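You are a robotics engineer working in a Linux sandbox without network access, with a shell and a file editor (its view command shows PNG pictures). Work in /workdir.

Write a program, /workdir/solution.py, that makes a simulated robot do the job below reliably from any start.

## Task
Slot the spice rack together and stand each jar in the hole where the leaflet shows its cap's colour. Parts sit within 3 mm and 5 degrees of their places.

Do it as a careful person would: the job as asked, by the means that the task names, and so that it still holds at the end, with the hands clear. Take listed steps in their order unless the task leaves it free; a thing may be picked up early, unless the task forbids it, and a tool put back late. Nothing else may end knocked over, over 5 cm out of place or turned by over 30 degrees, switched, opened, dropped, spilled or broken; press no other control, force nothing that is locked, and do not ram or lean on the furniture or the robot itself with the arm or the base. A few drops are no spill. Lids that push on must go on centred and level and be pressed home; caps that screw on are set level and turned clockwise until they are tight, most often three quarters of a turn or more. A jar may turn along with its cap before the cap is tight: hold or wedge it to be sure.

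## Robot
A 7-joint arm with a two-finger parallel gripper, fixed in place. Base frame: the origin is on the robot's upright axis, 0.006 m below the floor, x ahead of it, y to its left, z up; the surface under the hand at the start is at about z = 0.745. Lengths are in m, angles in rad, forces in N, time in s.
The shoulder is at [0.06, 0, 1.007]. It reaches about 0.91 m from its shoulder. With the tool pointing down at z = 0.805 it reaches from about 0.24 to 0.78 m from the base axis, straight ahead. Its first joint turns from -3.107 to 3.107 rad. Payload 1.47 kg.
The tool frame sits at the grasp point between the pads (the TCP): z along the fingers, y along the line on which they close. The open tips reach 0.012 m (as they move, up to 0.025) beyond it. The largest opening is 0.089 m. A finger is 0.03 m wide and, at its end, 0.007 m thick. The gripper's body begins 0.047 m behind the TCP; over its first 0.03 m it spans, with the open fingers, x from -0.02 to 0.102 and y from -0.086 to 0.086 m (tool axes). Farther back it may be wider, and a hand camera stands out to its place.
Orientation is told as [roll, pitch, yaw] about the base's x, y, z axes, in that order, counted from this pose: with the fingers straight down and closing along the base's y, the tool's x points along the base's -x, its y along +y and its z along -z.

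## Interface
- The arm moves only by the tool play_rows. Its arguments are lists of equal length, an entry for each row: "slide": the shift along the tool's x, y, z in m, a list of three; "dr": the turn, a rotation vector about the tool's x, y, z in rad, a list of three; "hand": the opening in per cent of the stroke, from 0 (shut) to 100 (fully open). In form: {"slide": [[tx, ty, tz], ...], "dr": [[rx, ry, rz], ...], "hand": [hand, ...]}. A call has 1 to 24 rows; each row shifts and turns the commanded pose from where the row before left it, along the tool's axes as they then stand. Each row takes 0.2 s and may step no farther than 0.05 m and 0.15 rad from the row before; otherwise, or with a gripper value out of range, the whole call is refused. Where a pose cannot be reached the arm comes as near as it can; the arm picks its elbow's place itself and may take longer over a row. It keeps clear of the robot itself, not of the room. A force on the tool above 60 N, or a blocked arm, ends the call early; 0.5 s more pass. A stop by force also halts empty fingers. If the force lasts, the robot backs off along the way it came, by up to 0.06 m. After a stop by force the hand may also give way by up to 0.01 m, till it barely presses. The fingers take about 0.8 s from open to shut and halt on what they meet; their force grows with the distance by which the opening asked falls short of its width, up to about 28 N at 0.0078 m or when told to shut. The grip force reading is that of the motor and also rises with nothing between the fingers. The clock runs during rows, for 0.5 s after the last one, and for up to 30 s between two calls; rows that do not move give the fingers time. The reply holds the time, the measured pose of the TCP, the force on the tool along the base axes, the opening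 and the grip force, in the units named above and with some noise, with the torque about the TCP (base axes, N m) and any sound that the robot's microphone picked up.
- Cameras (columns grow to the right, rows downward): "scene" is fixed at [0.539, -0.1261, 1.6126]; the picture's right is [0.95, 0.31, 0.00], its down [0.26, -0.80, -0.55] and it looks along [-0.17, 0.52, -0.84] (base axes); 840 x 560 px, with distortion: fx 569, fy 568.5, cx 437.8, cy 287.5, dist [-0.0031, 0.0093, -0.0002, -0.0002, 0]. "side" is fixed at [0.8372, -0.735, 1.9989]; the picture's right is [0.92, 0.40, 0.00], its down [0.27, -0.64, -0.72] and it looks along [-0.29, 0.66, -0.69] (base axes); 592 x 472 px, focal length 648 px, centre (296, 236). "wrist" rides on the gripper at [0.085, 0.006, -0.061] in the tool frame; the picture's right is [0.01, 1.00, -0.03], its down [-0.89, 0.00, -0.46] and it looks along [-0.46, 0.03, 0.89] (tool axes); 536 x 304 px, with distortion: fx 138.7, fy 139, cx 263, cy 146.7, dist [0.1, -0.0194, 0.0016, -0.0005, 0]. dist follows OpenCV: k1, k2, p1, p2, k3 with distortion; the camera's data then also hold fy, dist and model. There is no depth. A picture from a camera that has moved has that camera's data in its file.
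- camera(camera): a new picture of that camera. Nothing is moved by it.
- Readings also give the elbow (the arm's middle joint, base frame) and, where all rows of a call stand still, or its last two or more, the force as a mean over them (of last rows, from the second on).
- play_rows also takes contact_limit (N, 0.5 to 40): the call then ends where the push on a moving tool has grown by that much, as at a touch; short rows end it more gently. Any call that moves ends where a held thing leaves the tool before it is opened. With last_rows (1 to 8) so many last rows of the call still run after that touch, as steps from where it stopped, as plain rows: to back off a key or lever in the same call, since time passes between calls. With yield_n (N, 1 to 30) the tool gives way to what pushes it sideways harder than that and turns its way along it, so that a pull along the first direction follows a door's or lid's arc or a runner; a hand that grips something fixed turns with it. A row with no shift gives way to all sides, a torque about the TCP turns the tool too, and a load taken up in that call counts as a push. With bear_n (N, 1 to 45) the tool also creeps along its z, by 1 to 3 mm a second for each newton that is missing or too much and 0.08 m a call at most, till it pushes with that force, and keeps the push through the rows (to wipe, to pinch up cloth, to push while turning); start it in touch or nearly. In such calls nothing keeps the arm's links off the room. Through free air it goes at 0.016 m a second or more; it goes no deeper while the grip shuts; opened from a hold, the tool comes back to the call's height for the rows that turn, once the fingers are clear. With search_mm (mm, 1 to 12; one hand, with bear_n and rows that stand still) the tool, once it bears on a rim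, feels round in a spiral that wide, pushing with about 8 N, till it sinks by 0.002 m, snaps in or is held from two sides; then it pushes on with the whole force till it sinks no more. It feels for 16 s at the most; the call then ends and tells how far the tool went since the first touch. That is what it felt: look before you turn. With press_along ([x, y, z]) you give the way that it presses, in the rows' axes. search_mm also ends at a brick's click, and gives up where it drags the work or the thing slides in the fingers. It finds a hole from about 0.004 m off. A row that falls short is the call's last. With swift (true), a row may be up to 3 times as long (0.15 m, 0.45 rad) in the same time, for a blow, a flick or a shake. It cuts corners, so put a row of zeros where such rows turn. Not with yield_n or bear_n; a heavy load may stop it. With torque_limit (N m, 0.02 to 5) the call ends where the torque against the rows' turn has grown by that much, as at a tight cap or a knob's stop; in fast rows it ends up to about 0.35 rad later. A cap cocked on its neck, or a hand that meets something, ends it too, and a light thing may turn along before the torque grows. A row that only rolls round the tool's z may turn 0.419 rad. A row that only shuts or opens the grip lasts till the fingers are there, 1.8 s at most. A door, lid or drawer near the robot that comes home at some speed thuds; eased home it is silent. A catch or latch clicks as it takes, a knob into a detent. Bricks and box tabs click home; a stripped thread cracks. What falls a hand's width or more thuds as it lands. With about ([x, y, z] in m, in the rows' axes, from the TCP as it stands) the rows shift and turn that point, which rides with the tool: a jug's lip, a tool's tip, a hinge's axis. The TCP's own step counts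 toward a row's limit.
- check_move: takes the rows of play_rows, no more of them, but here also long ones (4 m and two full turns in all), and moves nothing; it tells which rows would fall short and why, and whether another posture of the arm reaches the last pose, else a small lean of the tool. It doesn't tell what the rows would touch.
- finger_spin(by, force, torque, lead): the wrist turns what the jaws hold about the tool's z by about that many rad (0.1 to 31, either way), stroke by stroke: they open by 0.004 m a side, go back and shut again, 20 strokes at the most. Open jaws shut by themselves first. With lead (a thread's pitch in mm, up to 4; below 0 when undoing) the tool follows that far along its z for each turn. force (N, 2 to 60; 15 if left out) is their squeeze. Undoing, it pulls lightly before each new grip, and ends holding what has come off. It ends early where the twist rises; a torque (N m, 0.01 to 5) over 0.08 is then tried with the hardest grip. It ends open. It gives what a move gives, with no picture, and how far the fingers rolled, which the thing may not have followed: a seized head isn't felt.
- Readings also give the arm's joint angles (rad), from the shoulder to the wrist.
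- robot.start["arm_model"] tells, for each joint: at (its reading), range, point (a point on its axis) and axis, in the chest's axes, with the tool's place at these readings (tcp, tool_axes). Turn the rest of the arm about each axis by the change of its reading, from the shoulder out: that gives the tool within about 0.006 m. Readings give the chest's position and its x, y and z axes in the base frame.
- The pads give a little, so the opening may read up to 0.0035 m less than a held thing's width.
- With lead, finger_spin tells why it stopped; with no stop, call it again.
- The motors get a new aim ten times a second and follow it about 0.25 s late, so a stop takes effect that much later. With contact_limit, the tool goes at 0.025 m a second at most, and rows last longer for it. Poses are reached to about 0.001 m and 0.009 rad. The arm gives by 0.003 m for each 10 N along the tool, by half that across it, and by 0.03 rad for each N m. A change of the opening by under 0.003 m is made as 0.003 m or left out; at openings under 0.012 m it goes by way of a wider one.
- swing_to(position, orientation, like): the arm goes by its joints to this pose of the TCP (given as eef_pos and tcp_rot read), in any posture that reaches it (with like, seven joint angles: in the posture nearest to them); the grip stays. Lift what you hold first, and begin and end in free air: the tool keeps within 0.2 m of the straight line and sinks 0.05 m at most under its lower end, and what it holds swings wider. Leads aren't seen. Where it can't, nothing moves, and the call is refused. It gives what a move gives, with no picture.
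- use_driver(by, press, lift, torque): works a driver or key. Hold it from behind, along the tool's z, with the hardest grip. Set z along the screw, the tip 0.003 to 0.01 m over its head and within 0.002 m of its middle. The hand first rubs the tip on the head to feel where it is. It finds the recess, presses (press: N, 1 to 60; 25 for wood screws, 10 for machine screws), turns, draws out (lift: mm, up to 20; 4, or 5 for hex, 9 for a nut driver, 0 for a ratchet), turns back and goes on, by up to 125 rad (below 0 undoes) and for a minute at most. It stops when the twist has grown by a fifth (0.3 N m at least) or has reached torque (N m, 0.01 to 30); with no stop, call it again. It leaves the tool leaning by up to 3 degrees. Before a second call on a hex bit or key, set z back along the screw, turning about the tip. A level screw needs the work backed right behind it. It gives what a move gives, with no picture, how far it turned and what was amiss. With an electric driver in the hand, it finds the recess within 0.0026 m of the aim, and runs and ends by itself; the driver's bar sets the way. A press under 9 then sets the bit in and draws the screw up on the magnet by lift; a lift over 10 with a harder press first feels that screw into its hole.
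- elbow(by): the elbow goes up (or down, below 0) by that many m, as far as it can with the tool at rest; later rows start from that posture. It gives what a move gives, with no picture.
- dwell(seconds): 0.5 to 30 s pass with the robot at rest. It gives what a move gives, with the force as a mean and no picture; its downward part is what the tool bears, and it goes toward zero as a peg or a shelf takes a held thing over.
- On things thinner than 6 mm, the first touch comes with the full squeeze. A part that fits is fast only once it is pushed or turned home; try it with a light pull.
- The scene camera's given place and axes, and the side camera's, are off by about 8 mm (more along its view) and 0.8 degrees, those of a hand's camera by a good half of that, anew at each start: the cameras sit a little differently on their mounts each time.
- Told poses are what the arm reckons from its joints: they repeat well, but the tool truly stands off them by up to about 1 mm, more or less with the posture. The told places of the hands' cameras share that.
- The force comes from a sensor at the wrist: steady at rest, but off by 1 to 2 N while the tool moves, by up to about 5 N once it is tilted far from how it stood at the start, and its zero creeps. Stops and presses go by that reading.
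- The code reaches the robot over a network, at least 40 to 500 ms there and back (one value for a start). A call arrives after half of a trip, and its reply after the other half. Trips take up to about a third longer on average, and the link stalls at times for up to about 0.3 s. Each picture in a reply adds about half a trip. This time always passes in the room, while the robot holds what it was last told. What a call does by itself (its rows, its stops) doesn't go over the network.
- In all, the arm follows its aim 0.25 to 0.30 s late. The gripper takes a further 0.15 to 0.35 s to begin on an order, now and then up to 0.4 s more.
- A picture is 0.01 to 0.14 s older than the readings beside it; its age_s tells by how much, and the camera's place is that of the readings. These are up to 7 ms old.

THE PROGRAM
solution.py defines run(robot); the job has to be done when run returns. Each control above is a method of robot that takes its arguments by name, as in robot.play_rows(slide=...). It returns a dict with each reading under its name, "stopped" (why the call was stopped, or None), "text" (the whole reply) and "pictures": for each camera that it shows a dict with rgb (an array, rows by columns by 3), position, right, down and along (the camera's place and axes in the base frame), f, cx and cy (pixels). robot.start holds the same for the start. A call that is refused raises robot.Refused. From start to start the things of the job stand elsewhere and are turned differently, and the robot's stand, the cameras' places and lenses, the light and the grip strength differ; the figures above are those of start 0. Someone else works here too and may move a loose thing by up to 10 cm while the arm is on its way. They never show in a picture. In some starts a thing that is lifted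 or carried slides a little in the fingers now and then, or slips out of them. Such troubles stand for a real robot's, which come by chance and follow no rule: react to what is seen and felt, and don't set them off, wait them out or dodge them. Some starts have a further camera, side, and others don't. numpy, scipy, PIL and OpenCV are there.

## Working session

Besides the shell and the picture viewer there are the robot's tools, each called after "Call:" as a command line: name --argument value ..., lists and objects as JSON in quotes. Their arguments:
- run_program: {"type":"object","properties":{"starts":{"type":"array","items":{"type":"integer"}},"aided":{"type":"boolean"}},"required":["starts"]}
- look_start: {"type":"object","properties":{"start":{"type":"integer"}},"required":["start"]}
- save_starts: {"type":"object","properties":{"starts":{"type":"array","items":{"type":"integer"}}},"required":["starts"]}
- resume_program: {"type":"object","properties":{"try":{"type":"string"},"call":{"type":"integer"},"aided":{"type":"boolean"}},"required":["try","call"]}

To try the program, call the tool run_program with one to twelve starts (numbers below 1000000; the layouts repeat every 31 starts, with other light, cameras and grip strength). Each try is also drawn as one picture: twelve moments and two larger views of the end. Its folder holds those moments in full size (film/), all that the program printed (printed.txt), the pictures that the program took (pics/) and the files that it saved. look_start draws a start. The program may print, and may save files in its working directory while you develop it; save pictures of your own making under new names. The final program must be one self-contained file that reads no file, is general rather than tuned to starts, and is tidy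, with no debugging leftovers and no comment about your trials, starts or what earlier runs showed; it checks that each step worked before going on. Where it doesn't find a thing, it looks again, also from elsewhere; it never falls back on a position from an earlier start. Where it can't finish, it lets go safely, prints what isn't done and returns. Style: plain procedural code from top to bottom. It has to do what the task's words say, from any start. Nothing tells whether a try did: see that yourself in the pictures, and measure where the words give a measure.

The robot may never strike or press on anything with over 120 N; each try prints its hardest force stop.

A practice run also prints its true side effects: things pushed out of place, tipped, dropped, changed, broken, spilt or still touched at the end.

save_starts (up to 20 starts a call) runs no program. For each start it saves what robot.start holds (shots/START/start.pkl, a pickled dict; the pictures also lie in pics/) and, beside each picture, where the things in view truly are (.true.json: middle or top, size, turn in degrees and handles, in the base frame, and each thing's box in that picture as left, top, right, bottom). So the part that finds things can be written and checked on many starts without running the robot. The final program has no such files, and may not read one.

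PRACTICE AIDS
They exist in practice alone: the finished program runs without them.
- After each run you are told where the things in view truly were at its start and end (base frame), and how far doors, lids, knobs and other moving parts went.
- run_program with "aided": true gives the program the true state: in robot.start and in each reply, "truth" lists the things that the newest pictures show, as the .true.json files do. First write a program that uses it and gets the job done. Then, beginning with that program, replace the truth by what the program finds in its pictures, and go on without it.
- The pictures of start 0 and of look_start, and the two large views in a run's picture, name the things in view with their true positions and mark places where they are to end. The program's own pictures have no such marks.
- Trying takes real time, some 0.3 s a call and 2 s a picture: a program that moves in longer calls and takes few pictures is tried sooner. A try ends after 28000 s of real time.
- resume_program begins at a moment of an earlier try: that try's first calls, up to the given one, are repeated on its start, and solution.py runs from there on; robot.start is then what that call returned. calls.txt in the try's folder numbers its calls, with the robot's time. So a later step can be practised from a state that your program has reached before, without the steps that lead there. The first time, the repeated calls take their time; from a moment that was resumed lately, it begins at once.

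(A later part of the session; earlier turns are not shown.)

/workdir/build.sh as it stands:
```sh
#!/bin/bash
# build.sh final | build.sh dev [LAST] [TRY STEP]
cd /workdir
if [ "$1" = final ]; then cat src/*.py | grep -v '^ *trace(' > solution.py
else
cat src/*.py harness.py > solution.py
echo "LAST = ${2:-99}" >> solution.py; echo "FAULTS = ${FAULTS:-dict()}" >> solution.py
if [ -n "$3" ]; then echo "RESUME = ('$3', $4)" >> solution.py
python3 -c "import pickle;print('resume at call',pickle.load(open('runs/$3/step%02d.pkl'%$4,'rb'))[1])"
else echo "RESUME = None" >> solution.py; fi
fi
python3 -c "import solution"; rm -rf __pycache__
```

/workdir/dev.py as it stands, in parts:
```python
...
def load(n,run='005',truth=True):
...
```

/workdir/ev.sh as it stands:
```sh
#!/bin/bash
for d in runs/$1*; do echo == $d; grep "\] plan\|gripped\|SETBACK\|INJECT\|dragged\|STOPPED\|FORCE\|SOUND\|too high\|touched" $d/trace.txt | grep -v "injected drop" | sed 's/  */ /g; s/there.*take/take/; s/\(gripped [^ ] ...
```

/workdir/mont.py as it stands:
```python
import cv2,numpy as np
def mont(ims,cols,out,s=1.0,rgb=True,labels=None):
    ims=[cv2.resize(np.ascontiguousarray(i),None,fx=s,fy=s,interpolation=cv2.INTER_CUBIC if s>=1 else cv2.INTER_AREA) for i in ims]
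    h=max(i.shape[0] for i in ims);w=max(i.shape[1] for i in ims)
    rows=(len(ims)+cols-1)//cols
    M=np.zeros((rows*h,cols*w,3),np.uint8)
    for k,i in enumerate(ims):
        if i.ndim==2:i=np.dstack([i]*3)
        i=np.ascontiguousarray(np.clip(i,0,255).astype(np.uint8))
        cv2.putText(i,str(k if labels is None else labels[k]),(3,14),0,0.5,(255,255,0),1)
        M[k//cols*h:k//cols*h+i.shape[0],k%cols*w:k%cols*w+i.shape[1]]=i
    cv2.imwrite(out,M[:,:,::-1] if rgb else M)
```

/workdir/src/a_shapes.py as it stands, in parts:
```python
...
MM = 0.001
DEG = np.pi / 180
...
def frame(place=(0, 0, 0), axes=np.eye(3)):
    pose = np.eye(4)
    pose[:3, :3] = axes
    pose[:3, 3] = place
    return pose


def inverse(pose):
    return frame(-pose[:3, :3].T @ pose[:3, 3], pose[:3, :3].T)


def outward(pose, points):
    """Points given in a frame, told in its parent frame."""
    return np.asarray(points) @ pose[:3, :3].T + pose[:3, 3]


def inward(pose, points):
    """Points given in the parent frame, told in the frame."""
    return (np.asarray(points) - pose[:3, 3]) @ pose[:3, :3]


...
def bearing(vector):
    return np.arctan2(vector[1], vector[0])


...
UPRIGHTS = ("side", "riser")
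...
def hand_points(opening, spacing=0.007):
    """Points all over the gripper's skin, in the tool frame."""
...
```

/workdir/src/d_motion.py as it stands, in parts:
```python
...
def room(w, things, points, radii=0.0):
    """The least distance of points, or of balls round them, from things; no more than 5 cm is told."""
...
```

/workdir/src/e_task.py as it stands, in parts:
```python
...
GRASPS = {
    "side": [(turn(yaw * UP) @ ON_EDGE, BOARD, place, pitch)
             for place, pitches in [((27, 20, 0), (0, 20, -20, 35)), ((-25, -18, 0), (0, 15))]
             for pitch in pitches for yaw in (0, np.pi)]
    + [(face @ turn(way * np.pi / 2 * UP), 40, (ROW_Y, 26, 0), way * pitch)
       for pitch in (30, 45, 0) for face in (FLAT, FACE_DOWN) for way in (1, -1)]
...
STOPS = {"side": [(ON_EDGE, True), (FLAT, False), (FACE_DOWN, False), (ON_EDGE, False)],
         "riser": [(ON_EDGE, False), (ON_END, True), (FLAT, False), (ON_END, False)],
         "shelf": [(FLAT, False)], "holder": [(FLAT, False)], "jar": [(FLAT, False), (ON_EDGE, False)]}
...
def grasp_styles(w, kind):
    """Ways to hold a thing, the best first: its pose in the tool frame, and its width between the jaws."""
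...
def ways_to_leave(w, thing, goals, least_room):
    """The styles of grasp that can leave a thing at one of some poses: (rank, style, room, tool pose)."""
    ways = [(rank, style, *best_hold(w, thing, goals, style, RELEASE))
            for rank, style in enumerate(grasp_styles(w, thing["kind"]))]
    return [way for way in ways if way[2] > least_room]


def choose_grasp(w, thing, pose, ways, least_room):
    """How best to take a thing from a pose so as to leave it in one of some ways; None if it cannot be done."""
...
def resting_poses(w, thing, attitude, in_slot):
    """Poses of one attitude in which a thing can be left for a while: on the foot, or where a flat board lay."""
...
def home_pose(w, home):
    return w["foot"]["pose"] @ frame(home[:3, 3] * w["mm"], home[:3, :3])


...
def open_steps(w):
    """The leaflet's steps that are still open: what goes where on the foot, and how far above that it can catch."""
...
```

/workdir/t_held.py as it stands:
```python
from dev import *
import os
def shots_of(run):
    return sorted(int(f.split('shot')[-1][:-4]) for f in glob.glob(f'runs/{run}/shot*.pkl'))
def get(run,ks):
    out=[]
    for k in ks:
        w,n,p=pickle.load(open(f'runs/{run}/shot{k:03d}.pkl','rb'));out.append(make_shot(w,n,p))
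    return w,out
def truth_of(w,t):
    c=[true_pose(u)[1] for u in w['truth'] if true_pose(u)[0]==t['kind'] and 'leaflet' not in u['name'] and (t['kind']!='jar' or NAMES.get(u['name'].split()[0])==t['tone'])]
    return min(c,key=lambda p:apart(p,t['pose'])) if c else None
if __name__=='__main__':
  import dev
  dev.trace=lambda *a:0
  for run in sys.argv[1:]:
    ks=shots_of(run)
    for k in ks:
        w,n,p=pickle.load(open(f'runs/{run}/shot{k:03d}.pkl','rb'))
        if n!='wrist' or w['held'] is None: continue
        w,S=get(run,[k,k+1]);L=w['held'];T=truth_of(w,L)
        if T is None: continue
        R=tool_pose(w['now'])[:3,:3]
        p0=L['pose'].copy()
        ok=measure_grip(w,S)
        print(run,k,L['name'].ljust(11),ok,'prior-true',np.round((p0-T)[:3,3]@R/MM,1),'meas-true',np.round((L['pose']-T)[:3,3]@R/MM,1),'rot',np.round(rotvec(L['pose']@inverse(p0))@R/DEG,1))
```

```bash
cd /workdir && cat src/a_shapes.py
```

```text
import contextlib
import itertools

import cv2
import numpy as np
from scipy import ndimage
from scipy.optimize import linear_sum_assignment
from scipy.spatial.transform import Rotation

MM = 0.001
DEG = np.pi / 180
UP = np.array([0.0, 0.0, 1.0])


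# ---------------------------------------------------------------- frames

def turn(vector):
    """Rotation matrix of a rotation vector."""
    return cv2.Rodrigues(np.asarray(vector, float))[0]


def rotvec(matrix):
    return Rotation.from_matrix(matrix[:3, :3]).as_rotvec()


def frame(place=(0, 0, 0), axes=np.eye(3)):
    pose = np.eye(4)
    pose[:3, :3] = axes
    pose[:3, 3] = place
    return pose


def inverse(pose):
    return frame(-pose[:3, :3].T @ pose[:3, 3], pose[:3, :3].T)


def outward(pose, points):
    """Points given in a frame, told in its parent frame."""
    return np.asarray(points) @ pose[:3, :3].T + pose[:3, 3]


def inward(pose, points):
    """Points given in the parent frame, told in the frame."""
    return (np.asarray(points) - pose[:3, 3]) @ pose[:3, :3]


def shifted(pose, by):
    return frame(pose[:3, 3] + by, pose[:3, :3])


def turned(pose, vector, about):
    """The pose after a turn about a point; both are given in its parent frame."""
    rotation = turn(vector)
    return frame(about + rotation @ (pose[:3, 3] - about), rotation @ pose[:3, :3])


def unit(vectors):
    return vectors / (np.linalg.norm(vectors, axis=-1, keepdims=True) + 1e-12)


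def cross(a, b):
    return np.array([a[1] * b[2] - a[2] * b[1], a[2] * b[0] - a[0] * b[2], a[0] * b[1] - a[1] * b[0]])


def wrap(angle):
    return (angle + np.pi) % (2 * np.pi) - np.pi


def bearing(vector):
    return np.arctan2(vector[1], vector[0])


def apart(pose, other):
    return np.linalg.norm(pose[:3, 3] - other[:3, 3])


# ---------------------------------------------------------------- shapes
# Every thing is a flat outline (its x and y) with a thickness (its z). Measures are
# nominal millimetres; the true size of the kit is measured as one common scale.

FLAT = np.eye(3)
ON_EDGE = turn([np.pi / 2, 0, 0])
ON_END = ON_EDGE @ turn(np.pi / 2 * UP)
FACE_DOWN = turn([np.pi, 0, 0])
HALF_TURN = frame(axes=turn(np.pi * UP))

BOARD = 6.0
FOOT_HEIGHT = 18.0
SLOT_DEPTH = 11.7
SIDE_X = 121.85
RISER_Y = 15.9
RISER_HEIGHT = 61.4
ROW_Y = 35.7
HOLE_PITCH = 45.0
FRONT_SHOULDER = 39.8
SHELF_SHOULDER = 61.5
BACK_SHOULDER = 91.8
SIDE_HEIGHT = 106.8
TAB = 15.0
JAR_RADIUS = 18.7
JAR_HEIGHT = 85.2
CAP_RADIUS = 18.2
CAP_HEIGHT = 18.3
TRAY = 8.0
BATTEN = 8.0
HOLES = [(i * HOLE_PITCH, y) for y in (ROW_Y, -ROW_Y) for i in range(-2, 3)]

# The leaflet leans back on a stand. Its plan shows the rack from above, with a dot for each cap.
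LEANING = turn([60 * DEG, 0, 0])
PLAN_HEIGHT = 45.0
PLAN_SCALE = 0.49
PLAN_TO_MIDDLE = np.array([-100.0, 105.0, 0.0])
DOTS = np.array(HOLES) * PLAN_SCALE


def oblong(x, y, length, width):
    return np.array([[-1, -1], [1, -1], [1, 1], [-1, 1]]) * [length / 2, width / 2] + [x, y]


def circle(x, y, radius):
    angles = np.arange(32) * np.pi / 16
    return np.c_[x + radius * np.cos(angles), y + radius * np.sin(angles)]


def side_outline():
    marks = [60, ROW_Y + 20, ROW_Y + 10, ROW_Y - 10, ROW_Y - 20, 9, 10 - ROW_Y, -10 - ROW_Y, -60]
    heights = [SHELF_SHOULDER, BACK_SHOULDER, SIDE_HEIGHT, BACK_SHOULDER, SHELF_SHOULDER,
               FRONT_SHOULDER, FRONT_SHOULDER + TAB, FRONT_SHOULDER]
    corners = [(-60, 0), (60, 0)] + [(x, height) for i, height in enumerate(heights) for x in marks[i:i + 2]]
    return np.array(corners, float) - [0, SIDE_HEIGHT / 2]


def make_shape(outline, holes, thickness):
    """Points along the rims with their outward normals, and a map of the distance to the outline."""
    rim, normals = [], []
    for loop in [outline] + [hole[::-1] for hole in holes]:
        for a, b in zip(loop, np.roll(loop, -1, 0)):
            count = max(1, int(np.linalg.norm(b - a) / 4))
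            rim += [a + (b - a) * (i + 0.5) / count for i in range(count)]
            normals += [unit(np.array([b[1] - a[1], a[0] - b[0]]))] * count
    half = np.r_[np.abs(outline).max(0), thickness / 2]
    corner = half[:2] + 30
    solid = np.zeros((int(corner[1] * 8), int(corner[0] * 8)), np.uint8)
    for loop, value in [(outline, 1)] + [(hole, 0) for hole in holes]:
        cv2.fillPoly(solid, [np.round((loop + corner) * 4).astype(np.int32)], value)
    field = (ndimage.distance_transform_edt(1 - solid) - ndimage.distance_transform_edt(solid)) / 4
    inner = np.argwhere(field[::24, ::24] < -2)[:, ::-1] * 6.0 - corner
    return dict(rim=np.array(rim), normals=np.array(normals), half=half, corner=corner,
                field=field.astype(np.float32), inner=inner)


UPRIGHTS = ("side", "riser")
SHAPES = {
    "foot": make_shape(oblong(0, 0, 270, 140), [oblong(-SIDE_X, 0, 7, 121), oblong(SIDE_X, 0, 7, 121),
                                                oblong(0, RISER_Y, 221, 7)], FOOT_HEIGHT),
    "side": make_shape(side_outline(), [], BOARD),
    "riser": make_shape(oblong(0, 0, 220, RISER_HEIGHT), [], BOARD),
    "shelf": make_shape(oblong(0, 0, 270, 54), [oblong(-SIDE_X, 0, 7, 41), oblong(SIDE_X, 0, 7, 41)], BOARD),
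    "holder": make_shape(oblong(0, 0, 270, 54), [oblong(-SIDE_X, 0, 7, 21), oblong(SIDE_X, 0, 7, 21)]
                         + [circle(i * HOLE_PITCH, 0, 20) for i in range(-2, 3)], BOARD),
    "jar": make_shape(circle(0, 0, JAR_RADIUS), [], JAR_HEIGHT),
    "plan": make_shape(oblong(0, 0, 270, 140) * PLAN_SCALE, [circle(*dot, 18 * PLAN_SCALE) for dot in DOTS], 0.1),
    "leaflet": make_shape(oblong(0, 0, 460, 330), [], 4),
}


def shape_distance(shape, points):
    """Signed distance of points from a shape, both in the shape's own millimetres."""
    cells = (points[..., :2] + shape["corner"]) * 4
    near = np.clip(cells, 0, np.array(shape["field"].shape[::-1]) - 1)
    index = (near + 0.5).astype(int)
    across = shape["field"][index[..., 1], index[..., 0]] + np.linalg.norm(cells - near, axis=-1) / 4
    along = np.abs(points[..., 2]) - shape["half"][2]
    return np.hypot(np.maximum(across, 0), np.maximum(along, 0)) + np.minimum(np.maximum(across, along), 0)


def distance_to(w, thing, points):
    """Signed distance in metres of points in the base frame from a thing."""
    return shape_distance(SHAPES[thing["kind"]], inward(thing["pose"], points) / w["mm"]) * w["mm"]


def surface_points(w, kind):
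    """Points all over a thing's skin, in metres in its own frame."""
    shape = SHAPES[kind]
    half = shape["half"][2]
    layers = [(shape["rim"], z) for z in np.linspace(-half, half, 2 + int(half / 6))]
    layers += [(shape["inner"][::3], z) for z in (-half, half)]
    return np.vstack([np.c_[points, np.full(len(points), z)] for points, z in layers]) * w["mm"]


# ---------------------------------------------------------------- the robot's body

SHOULDER = np.array([0.06, 0.0, 1.007])
UPPER_ARM = 0.2977
FOREARM = 0.3512
FOREARM_CRANK = 12.75 * DEG
WRIST_OFFSET = 0.076
HAND_LENGTH = 0.247
FULL_STRETCH = UPPER_ARM + FOREARM - 0.006
WIDEST = 0.089
CAMERA_IN_TOOL = np.array([0.089, 0.0, -0.063])


def tool_pose(reading):
    axes = Rotation.from_euler("xyz", reading["tcp_rot"]).as_matrix() @ np.diag([-1.0, 1.0, -1.0])
    return frame(reading["eef_pos"], axes)


def tip_reach(opening):
    """How far the fingertips stand beyond the TCP at an opening."""
    return np.sqrt(0.055 ** 2 - (opening / 2 - 0.009) ** 2) - 0.030


def hand_boxes(opening):
    """The gripper with its linkage and camera as boxes: (pose in the tool frame, half sizes)."""
    pivot = np.array([35.0, -91.0])
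    joint = np.array([opening / MM / 2 + 26, tip_reach(opening) / MM - 61])
    along = unit(joint - pivot)
    elbow = pivot + 48 * along + 18 * np.array([along[1], -along[0]])
    links = [(joint + [-22.5, 61], joint + [-22.5, 21], 15.5, 3.5),
             (joint + [-16, 53], joint + [-16, 19], 8, 3),
             (joint + [-17, 17], joint + [14, -14], 8, 6),
             (joint + [-15, 15] + 5 * along, [20, -76], 14, 6),
             (elbow, pivot, 6.5, 6.5)]
    boxes = [([0, 0, -65], [0, 0, 0], [22, 48, 18]),
             ([0, 0, -120], [0, 0, 0], [35, 49, 37]),
             ([-46, 0, -100], [0, 0, 0], [12, 17, 21]),
             ([96, 0, -73], [0, -0.53, 0], [15, 17, 16]),
             ([60, 0, -105], [0, 1.0, 0], [6, 9, 34])]
    for a, b, width, thickness in links:
        for way in (-1, 1):
            start, end = np.r_[0, way * a[0], a[1]], np.r_[0, way * b[0], b[1]]
            lean = np.arctan2(start[1] - end[1], end[2] - start[2])
            boxes.append(((start + end) / 2, [lean, 0, 0], [width, thickness, np.linalg.norm(end - start) / 2]))
    return [(frame(np.array(middle) * MM, turn(lean)), np.array(half) * MM) for middle, lean, half in boxes]


def hand_points(opening, spacing=0.007):
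    """Points all over the gripper's skin, in the tool frame."""
    clouds = []
    for pose, half in hand_boxes(opening):
        step = spacing * (2 if pose[2, 3] < -0.09 else 1)
        lines = [np.linspace(-1, 1, 2 + int(2 * h / step)) for h in half]
        grid = np.stack(np.meshgrid(*lines), -1).reshape(-1, 3)
        clouds.append(outward(pose, grid[np.abs(grid).max(1) == 1] * half))
    return np.vstack(clouds)


def forearm(tool, elbow, wrist):
    """From a guess of the wrist's place: a better one, the forearm's own axis, and the elbow's axis."""
    hinge = unit(cross(wrist - elbow, SHOULDER - elbow))
    along = turn(FOREARM_CRANK * hinge) @ unit(wrist - elbow)
    return outward(tool, -HAND_LENGTH * UP - WRIST_OFFSET * unit(along @ tool[:3, :3] * [1, 1, 0])), along, hinge


def posture(tool):
    """How the arm stands for a tool pose with its elbow raised.

    Gives the elbow's place, the distance from shoulder to wrist, how far the wrist is bent
    down from the forearm's axis (as a sine), and the angle of the last joint.
    """
    wrist = outward(tool, -HAND_LENGTH * UP)
    for _ in range(4):
        stretch, way = np.linalg.norm(wrist - SHOULDER), unit(wrist - SHOULDER)
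        ahead = np.clip((stretch ** 2 + UPPER_ARM ** 2 - FOREARM ** 2) / (2 * stretch * UPPER_ARM), -0.999, 0.999)
        elbow = SHOULDER + UPPER_ARM * (ahead * way + np.sqrt(1 - ahead ** 2) * unit(UP - way[2] * way))
        wrist, along, hinge = forearm(tool, elbow, wrist)
    return elbow, stretch, cross(hinge, along) @ tool[:3, 2], bearing(along @ tool[:3, :3])


def arm_balls(tool, elbow):
    """Centres and radii of balls that cover the arm from its base to its flange."""
    top, flange = outward(tool, [-HAND_LENGTH * UP, -0.18 * UP])
    wrist, along, _ = forearm(tool, elbow, top)
    chain = [SHOULDER - 0.25 * UP, SHOULDER, elbow, wrist, top, flange]
    centres = np.vstack([np.linspace(a, b, 2 + int(np.linalg.norm(b - a) / 0.04)) for a, b in zip(chain, chain[1:])])
    radii = np.minimum(0.045 + 0.14 * np.linalg.norm(centres - flange, axis=1), 0.1)
    aside = unit(cross(tool[:3, 2], along))
    bulge = [wrist - back * along + out * aside for back, out in [(0, 0.06), (0.05, 0.06), (0.1, 0.05)]]
    return np.vstack([centres, bulge]), np.r_[radii, [0.05] * len(bulge)]
```

```bash
cd /workdir && cat > /tmp/q.py <<'E'
import sys; sys.path.insert(0,'/workdir')
from t_held import *
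import dev
dev.trace=lambda *a,**k:0
w,i=pickle.load(open('/tmp/fallen_027_start36_45.pkl','rb'));t=w['things'][i]
step=[s for s in open_steps(w) if s[0]==t['name']][0]
goal=home_pose(w,step[1])
ways=ways_to_leave(w,t,[goal],-0.001)
print([(x[0],round(x[2]/MM,1)) for x in ways])
for stop in STOPS['side'][1:3]:
  for pose in resting_poses(w,t,*stop):
    p=choose_grasp(w,t,pose,ways,0)
    if p:
        pts=outward(p['take'],np.vstack([hand_points(p['width']),hand_points(p['width']+p['slack'])]))
        print(np.round(inward(w['foot']['pose'],pose[:3,3])/MM),round(bearing(pose[:3,0]@w['foot']['pose'][:3,:3])/DEG),p['rank'],round(p['gap']/MM,1),round(p['worth']/MM,1),p['slack'],'foot',round(room(w,[w['foot']],pts)/MM,1),'z',round((pts[:,2].min()-w['table'])/MM,1))
E
python3 /tmp/q.py | head -40
```

```text
[(0, np.float64(11.9)), (1, np.float64(10.8)), (2, np.float64(11.9)), (3, np.float64(10.8)), (4, np.float64(11.9)), (5, np.float64(10.8)), (6, np.float64(11.9)), (8, np.float64(11.9)), (9, np.float64(10.8)), (10, np.float64(8.6)), (11, np.float64(7.5)), (16, np.float64(11.0)), (17, np.float64(11.8))]
[-9. 13. 11.] 0 17 0.4 -6.0 0.02 foot 0.4 z 10.7
[-13.  -9.  11.] 90 17 0.2 -6.2 0.02 foot 0.4 z 10.6
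[ 7. 14. 11.] -60 17 0.0 -6.4 0.02 foot 0.4 z 10.8
[-1. 16. 11.] -30 17 0.3 -6.1 0.02 foot 0.4 z 10.7
[-56.  -9.  11.] 90 17 0.3 -6.1 0.02 foot 0.4 z 10.6
[-50. -14.  11.] 120 17 0.0 -6.4 0.02 foot 0.4 z 10.6
[-44.  16.  11.] -30 17 0.2 -6.2 0.02 foot 0.4 z 10.7
[34. 13. 11.] 0 17 0.4 -6.0 0.02 foot 0.4 z 10.7
[ -9. -27.  11.] 0 17 0.4 -6.0 0.02 foot 0.4 z 10.7
[-13. -49.  11.] 90 17 0.2 -6.2 0.02 foot 0.4 z 10.6
[ -7. -54.  11.] 120 17 0.0 -6.4 0.02 foot 0.4 z 10.6
[ -1. -24.  11.] -30 17 0.2 -6.2 0.02 foot 0.4 z 10.7
[-52. -27.  11.] 0 17 0.4 -6.0 0.02 foot 0.4 z 10.6
[-56. -49.  11.] 90 17 0.3 -6.1 0.02 foot 0.4 z 10.6
[-44. -24.  11.] -30 17 0.2 -6.2 0.02 foot 0.4 z 10.7
[ 34. -27.  11.] 0 17 0.4 -6.0 0.02 foot 0.4 z 10.7
[ 29. -33.  11.] 30 17 0.4 -6.0 0.02 foot 0.4 z 10.7
[ 42. -24.  11.] -30 17 0.3 -6.1 0.02 foot 0.4 z 10.8
[ 7. 54. 11.] -60 17 0.0 -6.4 0.02 foot 0.4 z 10.8
[-1. 56. 11.] -30 17 0.3 -6.1 0.02 foot 0.4 z 10.7
[-44.  56.  11.] -30 17 0.2 -6.2 0.02 foot 0.4 z 10.7
[42. 56. 11.] -30 17 0.3 -6.1 0.02 foot 0.4 z 10.7
```

```bash
cd /workdir && cat >> /tmp/q.py <<'E'
print('foot z',(w['foot']['pose'][2,3]-w['table'])/MM,w['mm'])
g,wd=grasp_styles(w,'side')[17]
P=outward(inverse(g),hand_points(wd));print(P[np.argsort(P[:,2])[:3]]/MM, P[np.argsort(-P[:,2])[:3]]/MM)
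print(GRASPS['side'][17])
E
python3 /tmp/q.py | tail -12; cat dev.py | head -20
```

```text
[-1. 56. 11.] -30 17 0.3 -6.1 0.02 foot 0.4 z 10.7
[-44.  56.  11.] -30 17 0.2 -6.2 0.02 foot 0.4 z 10.7
[42. 56. 11.] -30 17 0.3 -6.1 0.02 foot 0.4 z 10.7
foot z 8.541025465513163 0.000951650989796127
[[ 44.174 142.506  -9.255]
 [ 30.574 142.506  -9.255]
 [ 37.374 142.506  -9.255]] [[ 70.724 120.964 161.329]
 [ 46.224 120.964 161.329]
 [ 21.724 120.964 161.329]]
(array([[ 0.,  1.,  0.],
       [-1.,  0.,  0.],
       [ 0.,  0.,  1.]]), 40, (35.7, 26, 0), -45)
import pickle,json,glob,time,sys
for f in sorted(glob.glob('/workdir/src/*.py')): exec(compile(open(f).read(),f,'exec'))
from mont import mont
np.set_printoptions(suppress=True,linewidth=170,precision=3)
KIND={'spice rack foot':'foot','stepped side':'side','jar holder':'holder','riser board':'riser','step shelf':'shelf'}
class Rb: pass
def true_pose(t):
    k=KIND.get(t['name'],'jar');Z=turn([0,0,t['yaw']*DEG])
    R=Z
    if k=='side':R=Z@turn([0,0,np.pi/2])@ON_EDGE
    if k=='riser' or (k=='jar' and t['tilt']>45):R=Z@ON_EDGE
    return k,frame(t['centre'],R)
def world(st):
    rb=Rb();rb.start=st
    return dict(robot=rb,now=st,held=None,mm=MM,things=[],mount=dict(scene=np.eye(4),wrist=np.eye(4)),middle=np.array([0.4,0.38,0.74]),table=0.74,leaflet=None)
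def load(n,run='005',truth=True):
    st,L=pickle.load(open(f'/workdir/runs/{run}_start{n}/log.pkl','rb'))
    w=world(st)
    T=list(st['truth'])
    for l in L:
```

```bash
cd /workdir && ./ev.sh 027 110 | head -120
```

```text
== runs/027_start36
[36] plan side direct r0 gap 10.8 
[44] gripped 0.0055 0.0057 [0.0, -0.4, 0.0]
[45] INJECT drop side 0.051 [15.046 20.829]
[62] plan side STOP r24 gap 9.4 
[67] gripped 0.0524 0.0522 [0.4, 0.3, 2.5]
[76] plan side direct r17 gap 8.5 
[81] gripped 0.038 0.0381 [-0.3, -0.5, 0.1]
[102] plan side direct r0 gap 10.9 
[110] gripped 0.0055 0.0057 [0.2, 0.2, 0.3]
[111] INJECT drop side 0.074 [14.96 8.568]
[130] plan side direct r19 gap 8.3 
[135] gripped 0.038 0.0381 [-0.5, -0.2, -0.2]
[153] plan riser direct r0 gap 12.0 
[160] gripped 0.0055 0.0057 [0.5, 0.2, 0.4]
[161] INJECT drop riser 0.08 [-7.144 8.118]
[176] plan riser STOP r14 gap -1.0 
[180] touched [0. 0. 3.9]
[182] gripped 0.0504 0.0584 [0.9, 0.4, 5.1]
[183] SETBACK did not close on the riser
[195] plan riser STOP r16 gap 0.8 
[200] touched [ 0. 0. -4.]
[202] gripped 0.0504 0.0584 [0.1, 1.2, 3.4]
[203] SETBACK did not close on the riser
[215] plan riser STOP r17 gap -1.3 
[219] touched [-0.2 0. 4.6]
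[221] gripped 0.0508 0.0584 [0.3, 1.3, 6.5]
[222] SETBACK did not close on the riser
== runs/027_start39
[30] plan side direct r0 gap 10.6 
[38] gripped 0.0065 0.0062 [-0.2, -0.2, 0.7]
[57] plan side direct r0 gap 10.7 
[65] gripped 0.0065 0.0062 [-0.4, 0.0, 0.8]
[66] INJECT drop side 0.081 [1.759 8.686]
[83] plan side direct r16 gap 11.8 
[88] gripped 0.0415 0.0415 [0.0, -0.4, 0.3]
[114] plan riser direct r1 gap 11.6 
[121] gripped 0.0065 0.0062 [-0.4, 0.1, 1.2]
[122] INJECT drop riser 0.074 [ 0.042 -2.247]
[137] plan riser None
[137] SETBACK 
[148] plan riser None
[148] SETBACK 
[159] plan riser None
[159] SETBACK 
== runs/027_start40
[28] plan side direct r0 gap 10.8 
[36] gripped 0.006 0.0059 [-0.2, -0.1, 0.1]
[55] plan side direct r0 gap 10.9 
[63] gripped 0.006 0.0059 [0.1, -0.3, 0.0]
[84] plan riser direct r0 gap 11.7 
[91] gripped 0.006 0.0059 [0.2, -0.4, 0.3]
[92] STOPPED stopped in row 5: the held thing left the tool; the commanded pose is now the measured one
[92] SETBACK the riser has slipped out of the fingers
[104] plan riser direct r1 gap 11.7 
[111] gripped 0.006 0.0059 [0.4, -0.3, 0.0]
[112] INJECT drop riser 0.041 [ 4.123 -21.78 ]
[128] plan riser None
[131] dragged [-0.029 0.009 0. ] [0.9, -0.5, 4.8] None
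[145] plan riser STOP r16 gap 4.4 
[149] touched [ 0.9 0. -3.9]
[151] gripped 0.0519 0.0599 [0.8, 2.6, 0.2]
[152] SETBACK did not close on the riser
[165] plan riser STOP r16 gap 4.4 
[169] touched [ 0.3 0. -3.5]
[171] gripped 0.0519 0.0599 [1.1, 2.1, 0.0]
[172] SETBACK did not close on the riser
[183] plan riser STOP r22 gap 3.6 
[187] touched [ 0.4 0. -3.1]
[189] gripped 0.0519 0.0599 [1.5, 2.4, 1.9]
[190] SETBACK did not close on the riser
```

```bash
cd /workdir; ls runs/027_start36 | grep -v "shot\|step" ; ls v; grep -n -A14 "^def grasp_styles" v/src_023/e_task.py; f=$(ls runs/027_start36/*.py runs/027*/solution* 2>/dev/null | head -1); [ -n "$f" ] && grep -A14 "^def grasp_styles" $f
```

```text
calls.txt
film
film.png
pics
printed.txt
solution.py
trace.txt
a.png
b.png
found1.pkl
found10.pkl
found11.pkl
found13.pkl
found15.pkl
found2.pkl
found3.pkl
found6.pkl
found7.pkl
found9.pkl
held.pkl
m0.png
m1.png
m2.png
q.png
src_013
src_014
src_020
src_023
51:def grasp_styles(w, kind):
52-    """Ways to hold a thing, the best first: its pose in the tool frame, and its width between the jaws."""
53-    styles = []
54-    for attitude, width, place, pitch in GRASPS[kind]:
55-        pinch = frame((tip_reach(width * w["mm"]) - 0.01) * UP, facing(0, pitch * DEG).T @ attitude)
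56-        styles.append((pinch @ frame(-w["mm"] * np.array(place)), width * w["mm"]))
57-    return styles
58-
59-
60-def height_range(w, kind, pose):
61-    heights = outward(pose, surface_points(w, kind))[:, 2]
62-    return heights.min(), heights.max()
63-
64-
65-def best_hold(w, thing, poses, style, slack):
def grasp_styles(w, kind):
    """Ways to hold a thing, the best first: its pose in the tool frame, and its width between the jaws."""
    styles = []
    for attitude, width, place, pitch in GRASPS[kind]:
        pose, width = frame(axes=attitude) @ frame(-w["mm"] * np.array(place)), width * w["mm"]
        tool = frame(axes=facing(0, pitch * DEG)) @ frame((0.01 - tip_reach(width)) * UP)
        if kind in UPRIGHTS:  # the fingers stay just clear of what a fallen board lies on
            too_low = height_range(w, kind, pose)[0] + 0.8 * MM - outward(tool, hand_points(width))[:, 2].min()
            tool = shifted(tool, max(too_low, 0) * UP)
        styles.append((inverse(tool) @ pose, width))
    return styles


def height_range(w, kind, pose):
    heights = outward(pose, surface_points(w, kind))[:, 2]
```

```bash
cd /workdir && cat > /tmp/q2.py <<'E'
import sys; sys.path.insert(0,'/workdir')
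from dev import *
w=dict(mm=MM)
for kind in UPRIGHTS:
  for r,(g,wd) in enumerate(grasp_styles(w,kind)):
    if wd<0.01: continue
    H=hand_points(wd);A=frame(axes=GRASPS[kind][r][0])
    P=outward(A@inverse(g),H)/MM
    tips=H[:,2]>0
    print(kind,r,GRASPS[kind][r][2:], 'tips %.1f'%P[tips,2].min(),'rest %.1f'%P[H[:,2]<-0.03,2].min())
E
python3 /tmp/q2.py | head -28
```

```text
side 12 ((35.7, 26, 0), 30) tips -7.0 rest 40.7
side 13 ((35.7, 26, 0), -30) tips -7.0 rest 15.7
side 14 ((35.7, 26, 0), 30) tips -7.0 rest 40.7
side 15 ((35.7, 26, 0), -30) tips -7.0 rest 15.7
side 16 ((35.7, 26, 0), 45) tips -9.4 rest 30.0
side 17 ((35.7, 26, 0), -45) tips -2.4 rest -9.4
side 18 ((35.7, 26, 0), 45) tips -9.4 rest 30.0
side 19 ((35.7, 26, 0), -45) tips -2.4 rest -9.4
side 20 ((35.7, 26, 0), 0) tips -2.2 rest 52.0
side 21 ((35.7, 26, 0), 0) tips -2.2 rest 52.0
side 22 ((35.7, 26, 0), 0) tips -2.2 rest 52.0
side 23 ((35.7, 26, 0), 0) tips -2.2 rest 52.0
side 24 ((-35.7, -26, 0), 0) tips -2.2 rest 49.6
side 25 ((-35.7, -26, 0), 0) tips -2.2 rest 49.6
side 26 ((-35.7, -26, 0), 0) tips -2.2 rest 49.6
side 27 ((-35.7, -26, 0), 0) tips -2.2 rest 49.6
riser 12 ((-40, 0, 0), 30) tips -7.0 rest 38.2
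riser 13 ((-40, 0, 0), 45) tips -9.4 rest 27.9
riser 14 ((-40, 0, 0), 0) tips -2.2 rest 49.1
riser 15 ((40, 0, 0), -30) tips -7.0 rest 12.8
riser 16 ((40, 0, 0), -45) tips -0.1 rest -9.4
riser 17 ((40, 0, 0), 0) tips -2.2 rest 49.1
riser 18 ((0, 0, 0), 30) tips -7.0 rest 38.2
riser 19 ((0, 0, 0), 45) tips -9.4 rest 27.9
riser 20 ((0, 0, 0), 0) tips -2.2 rest 49.1
riser 21 ((0, 0, 0), -30) tips -7.0 rest 12.8
riser 22 ((0, 0, 0), -45) tips -0.1 rest -9.4
riser 23 ((0, 0, 0), 0) tips -2.2 rest 49.1
```

```bash
cd /workdir && grep -A16 "^GRASPS" runs/027_start36/solution.py | head -14; grep "plan side" runs/027_start36/trace.txt | cut -c1-200
```

```text
GRASPS = {
    "side": [(turn(yaw * UP) @ ON_EDGE, BOARD, place, pitch)
             for place, pitches in [((27, 20, 0), (0, 20, -20, 35)), ((-25, -18, 0), (0, 15))]
             for pitch in pitches for yaw in (0, np.pi)]
    + [(face @ turn(way * np.pi / 2 * UP), 40, (ROW_Y, 26, 0), way * pitch)
       for pitch in (30, 45, 0) for face in (FLAT, FACE_DOWN) for way in (1, -1)]
    + [(face @ turn(yaw * UP), FRONT_SHOULDER + TAB, (-ROW_Y, -26, 0), 0)
       for face in (FLAT, FACE_DOWN) for yaw in (0, np.pi)],
    "riser": [(ON_EDGE, BOARD, (x, 12, 0), pitch) for pitch in (0, 20, -20, 45) for x in (26, 0, -26)]
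    + [(FLAT, RISER_HEIGHT, (way * x, 0, 0), way * pitch)
       for x in (-40, 0, 50, -100) for way in (1, -1) for pitch in (30, 45, 0)],
    "shelf": BY_THE_EDGES,
    "holder": BY_THE_EDGES,
    "jar": [(FLAT, 2 * CAP_RADIUS, (x, 0, z), pitch) for x, z, pitch in [
[36] plan side direct rank 0 gap 10.8 there 11.9 slack 0.02 take [0.78 0.6  0.83 2.41 0.   0.  ] leave [ 0.57  0.59  0.83 -0.7  -0.    0.  ]
[62] plan side STOP rank 24 gap 9.4 there 0.8 slack 0.02 take [ 0.74  0.59  0.78  2.58 -0.12  0.15] leave [ 0.46  0.48  0.78 -0.07 -0.    0.  ]
[76] plan side direct rank 17 gap 8.5 there 11.8 slack 0.02 take [ 0.56  0.55  0.79  1.4  -0.    0.79] leave [ 0.51  0.57  0.83  0.92  0.   -0.78]
[102] plan side direct rank 0 gap 10.9 there 12.0 slack 0.02 take [ 0.97  0.5   0.83  2.21 -0.    0.  ] leave [ 0.18  0.47  0.83 -0.31 -0.    0.  ]
[130] plan side direct rank 19 gap 8.3 there 11.3 slack 0.02 take [1.01 0.54 0.8  0.6  0.01 0.73] leave [ 0.24  0.49  0.83 -1.94 -0.   -0.79]
```

```bash
cd /workdir && cat > /tmp/q3.py <<'E'
import sys; sys.path.insert(0,'/workdir')
from dev import *
for f in sorted(glob.glob('runs/027_start36/shot*.pkl')):
    k=int(f[-7:-4])
    if not (76<=k<=95 or 130<=k<=145): continue
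    w=pickle.load(open(f,'rb'))[0]
    if w['held'] is not None:
        H=hand_points(w['now']['gripper_width']);P=outward(inverse(w['grip']),H)/MM
        tips=H[:,2]>0
        print(k,'tips z',P[tips,2].min().round(1),P[tips,2].max().round(1),'all',P[:,2].min().round(1),P[:,2].max().round(1),inverse(w['grip'])[:3,3]/MM, w['now']['eef_pos'])
    else: print(k,w['now']['eef_pos'],w['now']['tcp_rot'],w['table'])
E
python3 /tmp/q3.py
```

```text
78 [0.528, 0.2919, 0.8792] [0.003, -0.783, -1.182] 0.7397642263169064
79 [0.528, 0.2919, 0.8792] [0.003, -0.783, -1.182] 0.7397642263169064
85 tips z -1.8 34.3 all -8.4 162.2 [33.935 34.521 26.207] [0.5579, 0.2869, 0.8724]
86 tips z -1.8 34.3 all -8.4 162.2 [33.935 34.521 26.207] [0.5579, 0.2869, 0.8724]
130 [0.3094, 0.4178, 0.976] [0.0, 0.004, -0.74] 0.7397642263169064
132 [0.35, 0.4601, 0.8718] [-0.01, -0.722, -1.527] 0.7397642263169064
133 [0.35, 0.4601, 0.8718] [-0.01, -0.722, -1.527] 0.7397642263169064
139 tips z -32.4 3.6 all -160.4 10.2 [ 33.86   34.687 -24.377] [0.5339, 0.1081, 0.8719]
140 tips z -32.4 3.6 all -160.4 10.2 [ 33.86   34.687 -24.377] [0.5339, 0.1081, 0.8719]
```

```bash
cd /workdir && cp -r src v/src_028 && FAULTS="dict(side=0.3,riser=1,carry=0.05,tilt=14)" ./build.sh dev 3 && tail -3 solution.py
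```

```text
LAST = 3
FAULTS = dict(side=0.3,riser=1,carry=0.05,tilt=14)
RESUME = None
```

Call:
run_program --starts '[39,36,40,38]' --aided true

```text
start 39: the program ran to its end; ended at 1153 s after 321 calls; force stops 0; side effects: none; picture: runs/028_start39/film.png
truly, at the start (base frame, m): spice rack foot middle [0.392, 0.448, 0.745], turned -56.0 degrees; stepped side middle [0.145, 0.489, 0.8], turned 129.0 degrees; jar holder middle [0.112, 0.655, 0.755], turned -135.0 degrees; stepped side middle [0.266, 0.587, 0.8], turned 129.0 degrees; jar holder middle [0.169, 0.591, 0.755], turned -134.0 degrees; riser board middle [0.307, 0.367, 0.776], turned 127.0 degrees; step shelf middle [0.246, 0.322, 0.755], turned 128.0 degrees; basil jar middle [0.397, 0.08, 0.787], turned 69.0 degrees; chilli jar middle [0.441, 0.243, 0.787], turned 15.0 degrees; cumin jar middle [0.635, 0.347, 0.78], turned 89.0 degrees; sumac jar middle [0.454, 0.127, 0.787], turned -162.0 degrees; ginger jar middle [0.531, 0.316, 0.787], turned -94.0 degrees; paprika jar middle [0.593, 0.177, 0.78], turned -71.0 degrees; garlic jar middle [0.35, 0.157, 0.787], turned -24.0 degrees; salt jar middle [0.482, 0.287, 0.787], turned 151.0 degrees; turmeric jar middle [0.488, 0.193, 0.787], turned -38.0 degrees
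truly, at the end (base frame, m): spice rack foot middle [0.4, 0.461, 0.745], turned -56.0 degrees; stepped side middle [0.472, 0.356, 0.798], turned -56.0 degrees; jar holder middle [0.112, 0.655, 0.755], turned -135.0 degrees; stepped side middle [0.329, 0.565, 0.798], turned -56.0 degrees; jar holder middle [0.169, 0.591, 0.755], turned -134.0 degrees; riser board middle [0.519, 0.511, 0.739], turned -58.0 degrees; step shelf middle [0.239, 0.32, 0.755], turned 126.0 degrees; basil jar middle [0.397, 0.08, 0.787], turned 69.0 degrees; chilli jar middle [0.441, 0.243, 0.787], turned 15.0 degrees; cumin jar middle [0.635, 0.347, 0.78], turned 89.0 degrees; sumac jar middle [0.454, 0.127, 0.787], turned -162.0 degrees; ginger jar middle [0.531, 0.316, 0.787], turned -94.0 degrees; paprika jar middle [0.593, 0.177, 0.78], turned -71.0 degrees; garlic jar middle [0.35, 0.157, 0.787], turned -24.0 degrees; salt jar middle [0.482, 0.287, 0.787], turned 151.0 degrees; turmeric jar middle [0.488, 0.193, 0.787], turned -38.0 degrees
Setback: injected drop.
Setback: the riser is not where it was.
CRASH SystemError('last step')

start 36: the program ran to its end; ended at 578 s after 203 calls; force stops 0; side effects: none; picture: runs/028_start36/film.png
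truly, at the start (base frame, m): spice rack foot middle [0.514, 0.203, 0.749], turned -98.0 degrees; stepped side middle [0.371, 0.418, 0.799], turned 93.0 degrees; jar holder middle [0.442, 0.481, 0.759], turned -175.0 degrees; stepped side middle [0.513, 0.424, 0.799], turned 93.0 degrees; jar holder middle [0.449, -0.015, 0.759], turned 175.0 degrees; riser board middle [0.45, -0.081, 0.778], turned 3.0 degrees; step shelf middle [0.439, 0.557, 0.759], turned 1.0 degrees; salt jar middle [0.365, 0.185, 0.789], turned 107.0 degrees; chilli jar middle [0.324, 0.24, 0.789], turned 156.0 degrees; cumin jar middle [0.716, -0.01, 0.781], turned -149.0 degrees; pepper jar middle [0.637, 0.003, 0.781], turned 47.0 degrees; ginger jar middle [0.37, 0.123, 0.789], turned -21.0 degrees; paprika jar middle [0.649, 0.256, 0.781], turned 46.0 degrees; sumac jar middle [0.286, 0.033, 0.781], turned 163.0 degrees; basil jar middle [0.275, -0.103, 0.781], turned 173.0 degrees; garlic jar middle [0.383, 0.243, 0.789], turned 45.0 degrees
truly, at the end (base frame, m): spice rack foot middle [0.515, 0.203, 0.749], turned -97.0 degrees; stepped side middle [0.499, 0.088, 0.798], turned -97.0 degrees; jar holder middle [0.442, 0.482, 0.759], turned -175.0 degrees; stepped side middle [0.53, 0.319, 0.798], turned -97.0 degrees; jar holder middle [0.495, -0.029, 0.759], turned 177.0 degrees; riser board middle [0.508, -0.05, 0.761], turned 1.0 degrees; step shelf middle [0.439, 0.557, 0.759], turned 1.0 degrees; salt jar middle [0.365, 0.185, 0.789], turned 107.0 degrees; chilli jar middle [0.324, 0.24, 0.789], turned 156.0 degrees; cumin jar middle [0.716, -0.01, 0.781], turned -149.0 degrees; pepper jar middle [0.639, 0.004, 0.781], turned 47.0 degrees; ginger jar middle [0.37, 0.123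, 0.789], turned -21.0 degrees; paprika jar middle [0.649, 0.256, 0.781], turned 46.0 degrees; sumac jar middle [0.286, 0.033, 0.781], turned 163.0 degrees; basil jar middle [0.275, -0.103, 0.781], turned 173.0 degrees; garlic jar middle [0.383, 0.243, 0.789], turned 45.0 degrees
Setback: injected drop.
Setback: the fingers did not close on the riser.
Setback: the fingers did not close on the riser.
Setback: the fingers did not close on the riser.
Setback: the fingers did not close on the riser.
CRASH SystemError('last step')

start 40: the program ran to its end; ended at 813 s after 289 calls; force stops 0; side effects: none; picture: runs/028_start40/film.png
truly, at the start (base frame, m): spice rack foot middle [0.28, 0.551, 0.752], turned -46.0 degrees; stepped side middle [-0.004, 0.564, 0.804], turned 135.0 degrees; jar holder middle [-0.051, 0.717, 0.762], turned 55.0 degrees; stepped side middle [0.084, 0.671, 0.804], turned 136.0 degrees; jar holder middle [0.006, 0.66, 0.762], turned 53.0 degrees; riser board middle [0.17, 0.436, 0.782], turned 140.0 degrees; step shelf middle [0.124, 0.382, 0.762], turned -35.0 degrees; salt jar middle [0.41, 0.296, 0.793], turned 60.0 degrees; chilli jar middle [0.377, 0.356, 0.793], turned 121.0 degrees; cumin jar middle [0.367, 0.684, 0.785], turned 12.0 degrees; pepper jar middle [0.445, 0.538, 0.785], turned -159.0 degrees; ginger jar middle [0.362, 0.269, 0.793], turned 113.0 degrees; paprika jar middle [0.62, 0.498, 0.785], turned -169.0 degrees; sumac jar middle [0.232, 0.23, 0.785], turned -16.0 degrees; basil jar middle [0.523, 0.311, 0.785], turned 92.0 degrees; garlic jar middle [0.324, 0.199, 0.793], turned 3.0 degrees
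truly, at the end (base frame, m): spice rack foot middle [0.278, 0.553, 0.752], turned -47.0 degrees; stepped side middle [0.36, 0.466, 0.802], turned -47.0 degrees; jar holder middle [-0.051, 0.717, 0.762], turned 55.0 degrees; stepped side middle [0.197, 0.639, 0.802], turned -47.0 degrees; jar holder middle [0.006, 0.66, 0.762], turned 53.0 degrees; riser board middle [0.29, 0.563, 0.78], turned -47.0 degrees; step shelf middle [0.123, 0.389, 0.762], turned -37.0 degrees; salt jar middle [0.41, 0.296, 0.793], turned 60.0 degrees; chilli jar middle [0.377, 0.356, 0.793], turned 121.0 degrees; cumin jar middle [0.367, 0.684, 0.785], turned 12.0 degrees; pepper jar middle [0.445, 0.538, 0.785], turned -159.0 degrees; ginger jar middle [0.362, 0.269, 0.793], turned 113.0 degrees; paprika jar middle [0.62, 0.498, 0.785], turned -169.0 degrees; sumac jar middle [0.232, 0.23, 0.785], turned -16.0 degrees; basil jar middle [0.523, 0.311, 0.785], turned 92.0 degrees; garlic jar middle [0.324, 0.199, 0.793], turned 3.0 degrees
Setback: the side has slipped out of the fingers.
Setback: injected drop.
Setback: the fingers did not close on the riser.
Setback: the fingers did not close on the riser.
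Setback: the fingers did not close on the riser.
CRASH SystemError('last step')

start 38: the program ran to its end; ended at 824 s after 229 calls; force stops 0; side effects: rack riser was dropped, not set down; picture: runs/028_start38/film.png
truly, at the start (base frame, m): spice rack foot middle [0.262, 0.476, 0.752], turned -33.0 degrees; stepped side middle [-0.011, 0.481, 0.802], turned 138.0 degrees; jar holder middle [-0.055, 0.623, 0.761], turned -131.0 degrees; stepped side middle [0.101, 0.591, 0.802], turned 141.0 degrees; jar holder middle [0.005, 0.572, 0.761], turned -134.0 degrees; riser board middle [0.203, 0.365, 0.78], turned 137.0 degrees; step shelf middle [0.16, 0.32, 0.761], turned -45.0 degrees; sumac jar middle [0.482, 0.401, 0.792], turned -114.0 degrees; chilli jar middle [0.274, 0.139, 0.784], turned -169.0 degrees; cumin jar middle [0.369, 0.576, 0.784], turned -162.0 degrees; garlic jar middle [0.345, 0.244, 0.792], turned -147.0 degrees; ginger jar middle [0.371, 0.3, 0.792], turned 155.0 degrees; paprika jar middle [0.593, 0.496, 0.784], turned -31.0 degrees; salt jar middle [0.422, 0.362, 0.792], turned 113.0 degrees; pepper jar middle [0.439, 0.256, 0.792], turned -71.0 degrees; basil jar middle [0.333, 0.113, 0.784], turned -50.0 degrees
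truly, at the end (base frame, m): spice rack foot middle [0.267, 0.476, 0.752], turned -32.0 degrees; stepped side middle [0.366, 0.413, 0.8], turned -33.0 degrees; jar holder middle [-0.055, 0.622, 0.761], turned -131.0 degrees; stepped side middle [0.168, 0.539, 0.8], turned -32.0 degrees; jar holder middle [0.005, 0.572, 0.761], turned -134.0 degrees; riser board middle [0.238, 0.408, 0.762], turned 139.0 degrees; step shelf middle [0.163, 0.33, 0.761], turned -43.0 degrees; sumac jar middle [0.482, 0.401, 0.792], turned -114.0 degrees; chilli jar middle [0.274, 0.139, 0.784], turned -169.0 degrees; cumin jar middle [0.369, 0.576, 0.784], turned -162.0 degrees; garlic jar middle [0.345, 0.244, 0.792], turned -147.0 degrees; ginger jar middle [0.371, 0.3, 0.792], turned 155.0 degrees; paprika jar middle [0.593, 0.496, 0.784], turned -31.0 degrees; salt jar middle [0.422, 0.362, 0.792], turned 113.0 degrees; pepper jar middle [0.439, 0.256, 0.792], turned -71.0 degrees; basil jar middle [0.333, 0.113, 0.784], turned -50.0 degrees
Setback: injected drop.
Setback: injected drop.
Setback: the fingers did not close on the riser.
Setback: the fingers met something on their way to the riser.
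Setback: the fingers met something on their way to the riser.
Setback: the fingers met something on their way to the riser.
Setback: the fingers met something on their way to the riser.
CRASH SystemError('last step')
```

```bash
cd /workdir && ./ev.sh 028 110 | grep -v "direct r[01] gap\|gripped 0.00"
```

```text
== runs/028_start36
[100] INJECT drop riser 0.064 [ 0.873 -8.471]
[115] plan riser STOP r14 gap -0.3 
[119] touched [ 0. 0.3 -0.7]
[121] STOPPED stopped in row 3: the held thing left the tool; the commanded pose is now the measured one
[121] gripped 0.0504 0.0584 [0.3, 0.3, 0.2]
[122] SETBACK did not close on the riser
[133] plan riser STOP r14 gap 0.2 
[137] touched [1.2 0.1 0.1]
[139] gripped 0.0508 0.0584 [1.1, 0.3, 2.8]
[140] SETBACK did not close on the riser
[151] plan riser STOP r14 gap 0.1 
[155] dragged [ 0.03 -0.003 0. ] [-1.3, -0.1, 4.7] None
[166] plan riser STOP r26 gap 0.1 
[172] STOPPED stopped in row 3: the held thing left the tool; the commanded pose is now the measured one
[172] gripped 0.0465 0.0584 [0.1, 0.3, 2.4]
[173] SETBACK did not close on the riser
[184] plan riser STOP r14 gap -0.6 
[189] touched [0.6 0.1 1. ]
[191] gripped 0.0504 0.0584 [0.8, 0.6, 3.6]
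[192] SETBACK did not close on the riser
== runs/028_start38
[37] INJECT drop side 0.076 [15.986 -2.903]
[54] plan side direct r17 gap 4.0 
[60] gripped 0.0384 0.0384 [0.0, 0.3, -0.1]
[112] INJECT drop riser 0.075 [ 3.855 -12.69 ]
[129] plan riser STOP r16 gap 10.0 
[133] touched [-0.5 -0.9 7.2]
[135] gripped 0.0509 0.059 [-0.5, -0.3, -1.0]
[136] SETBACK did not close on the riser
[147] plan riser STOP r12 gap 1.4 
[153] touched [-3.2 -2.1 13.8]
[153] SETBACK met something on their way to the riser
[167] plan riser STOP r16 gap 9.5 
[170] dragged [ 0.024 -0.018 0. ] [-2.9, 0.8, 5.1] None
[181] plan riser STOP r16 gap 9.0 
[185] touched [ 0.4 -2.2 9.9]
[185] SETBACK met something on their way to the riser
[196] plan riser STOP r12 gap 1.9 
[202] touched [-1.7 -2.6 14.8]
[202] SETBACK met something on their way to the riser
[214] plan riser STOP r15 gap 2.6 
[218] touched [-2.7 -3. 14.1]
[218] SETBACK met something on their way to the riser
== runs/028_start39
[109] INJECT drop riser 0.074 [-15.791 6.112]
[125] plan riser None
[128] dragged [0.008 0.029 0. ] [0.5, 0.2, 3.8] None
[140] plan riser STOP r24 gap 3.1 
[147] gripped 0.064 0.0638 [-0.3, 0.5, -0.2]
[158] plan riser STOP r11 gap 10.9 
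[162] SETBACK the riser is not where it was
[176] plan riser None
[179] dragged [-0.003 0.03 0. ] [1.0, -0.2, 4.1] None
[193] plan riser None
[196] dragged [-0.022 0.02 0. ] [1.3, -0.4, 5.2] None
[211] plan riser None
[214] dragged [-0.026 0.015 0. ] [1.2, -0.3, 4.3] None
[228] plan riser None
[231] dragged [ 0.02 -0.023 0. ] [0.2, 0.4, 5.1] None
[244] plan riser None
[247] dragged [-0.015 0.026 0. ] [0.9, -1.8, 5.6] None
[260] plan riser None
[263] dragged [ 0.02 -0.023 0. ] [0.0, -0.6, 5.4] None
[277] plan riser None
[280] dragged [ 0.014 -0.027 0. ] [-0.1, -0.2, 5.3] None
[295] plan riser None
[298] dragged [-0.008 0.029 0. ] [2.1, -0.7, 4.9] None
== runs/028_start40
[64] INJECT drop side 0.084 [-14.009 -15.283]
[65] STOPPED stopped in row 5: the held thing left the tool; the commanded pose is now the measured one
[65] SETBACK the side has slipped out of the fingers
[114] INJECT drop riser 0.08 [-7.807 -1.494]
[118] SOUND heard: thud
[129] plan riser None
[132] dragged [-0.025 0.017 0. ] [1.3, -0.9, 4.3] None
[143] plan riser STOP r26 gap 2.3 
[148] touched [0.1 0.1 5.8]
[150] gripped 0.0519 0.0599 [-0.4, -0.4, 2.5]
[151] SETBACK did not close on the riser
[163] plan riser STOP r29 gap 2.7 
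[167] touched [0.1 0.1 5.9]
[169] gripped 0.0519 0.0599 [0.0, -0.1, 2.3]
[170] SETBACK did not close on the riser
[181] plan riser STOP r29 gap -1.4 
[185] touched [0.1 0.1 5.6]
[187] gripped 0.0519 0.0599 [-0.3, -0.2, 2.5]
[188] SETBACK did not close on the riser
[199] plan riser None
[202] dragged [-0.019 0.023 0. ] [0.8, -0.9, 4.9] None
[213] plan riser STOP r26 gap 3.4 
[219] gripped 0.0601 0.0599 [-0.7, -1.7, 4.0]
[227] plan riser STOP r25 gap 11.0 
[232] gripped 0.0601 0.0599 [0.7, 1.9, -0.2]
[248] plan riser direct r5 gap 11.3 
```

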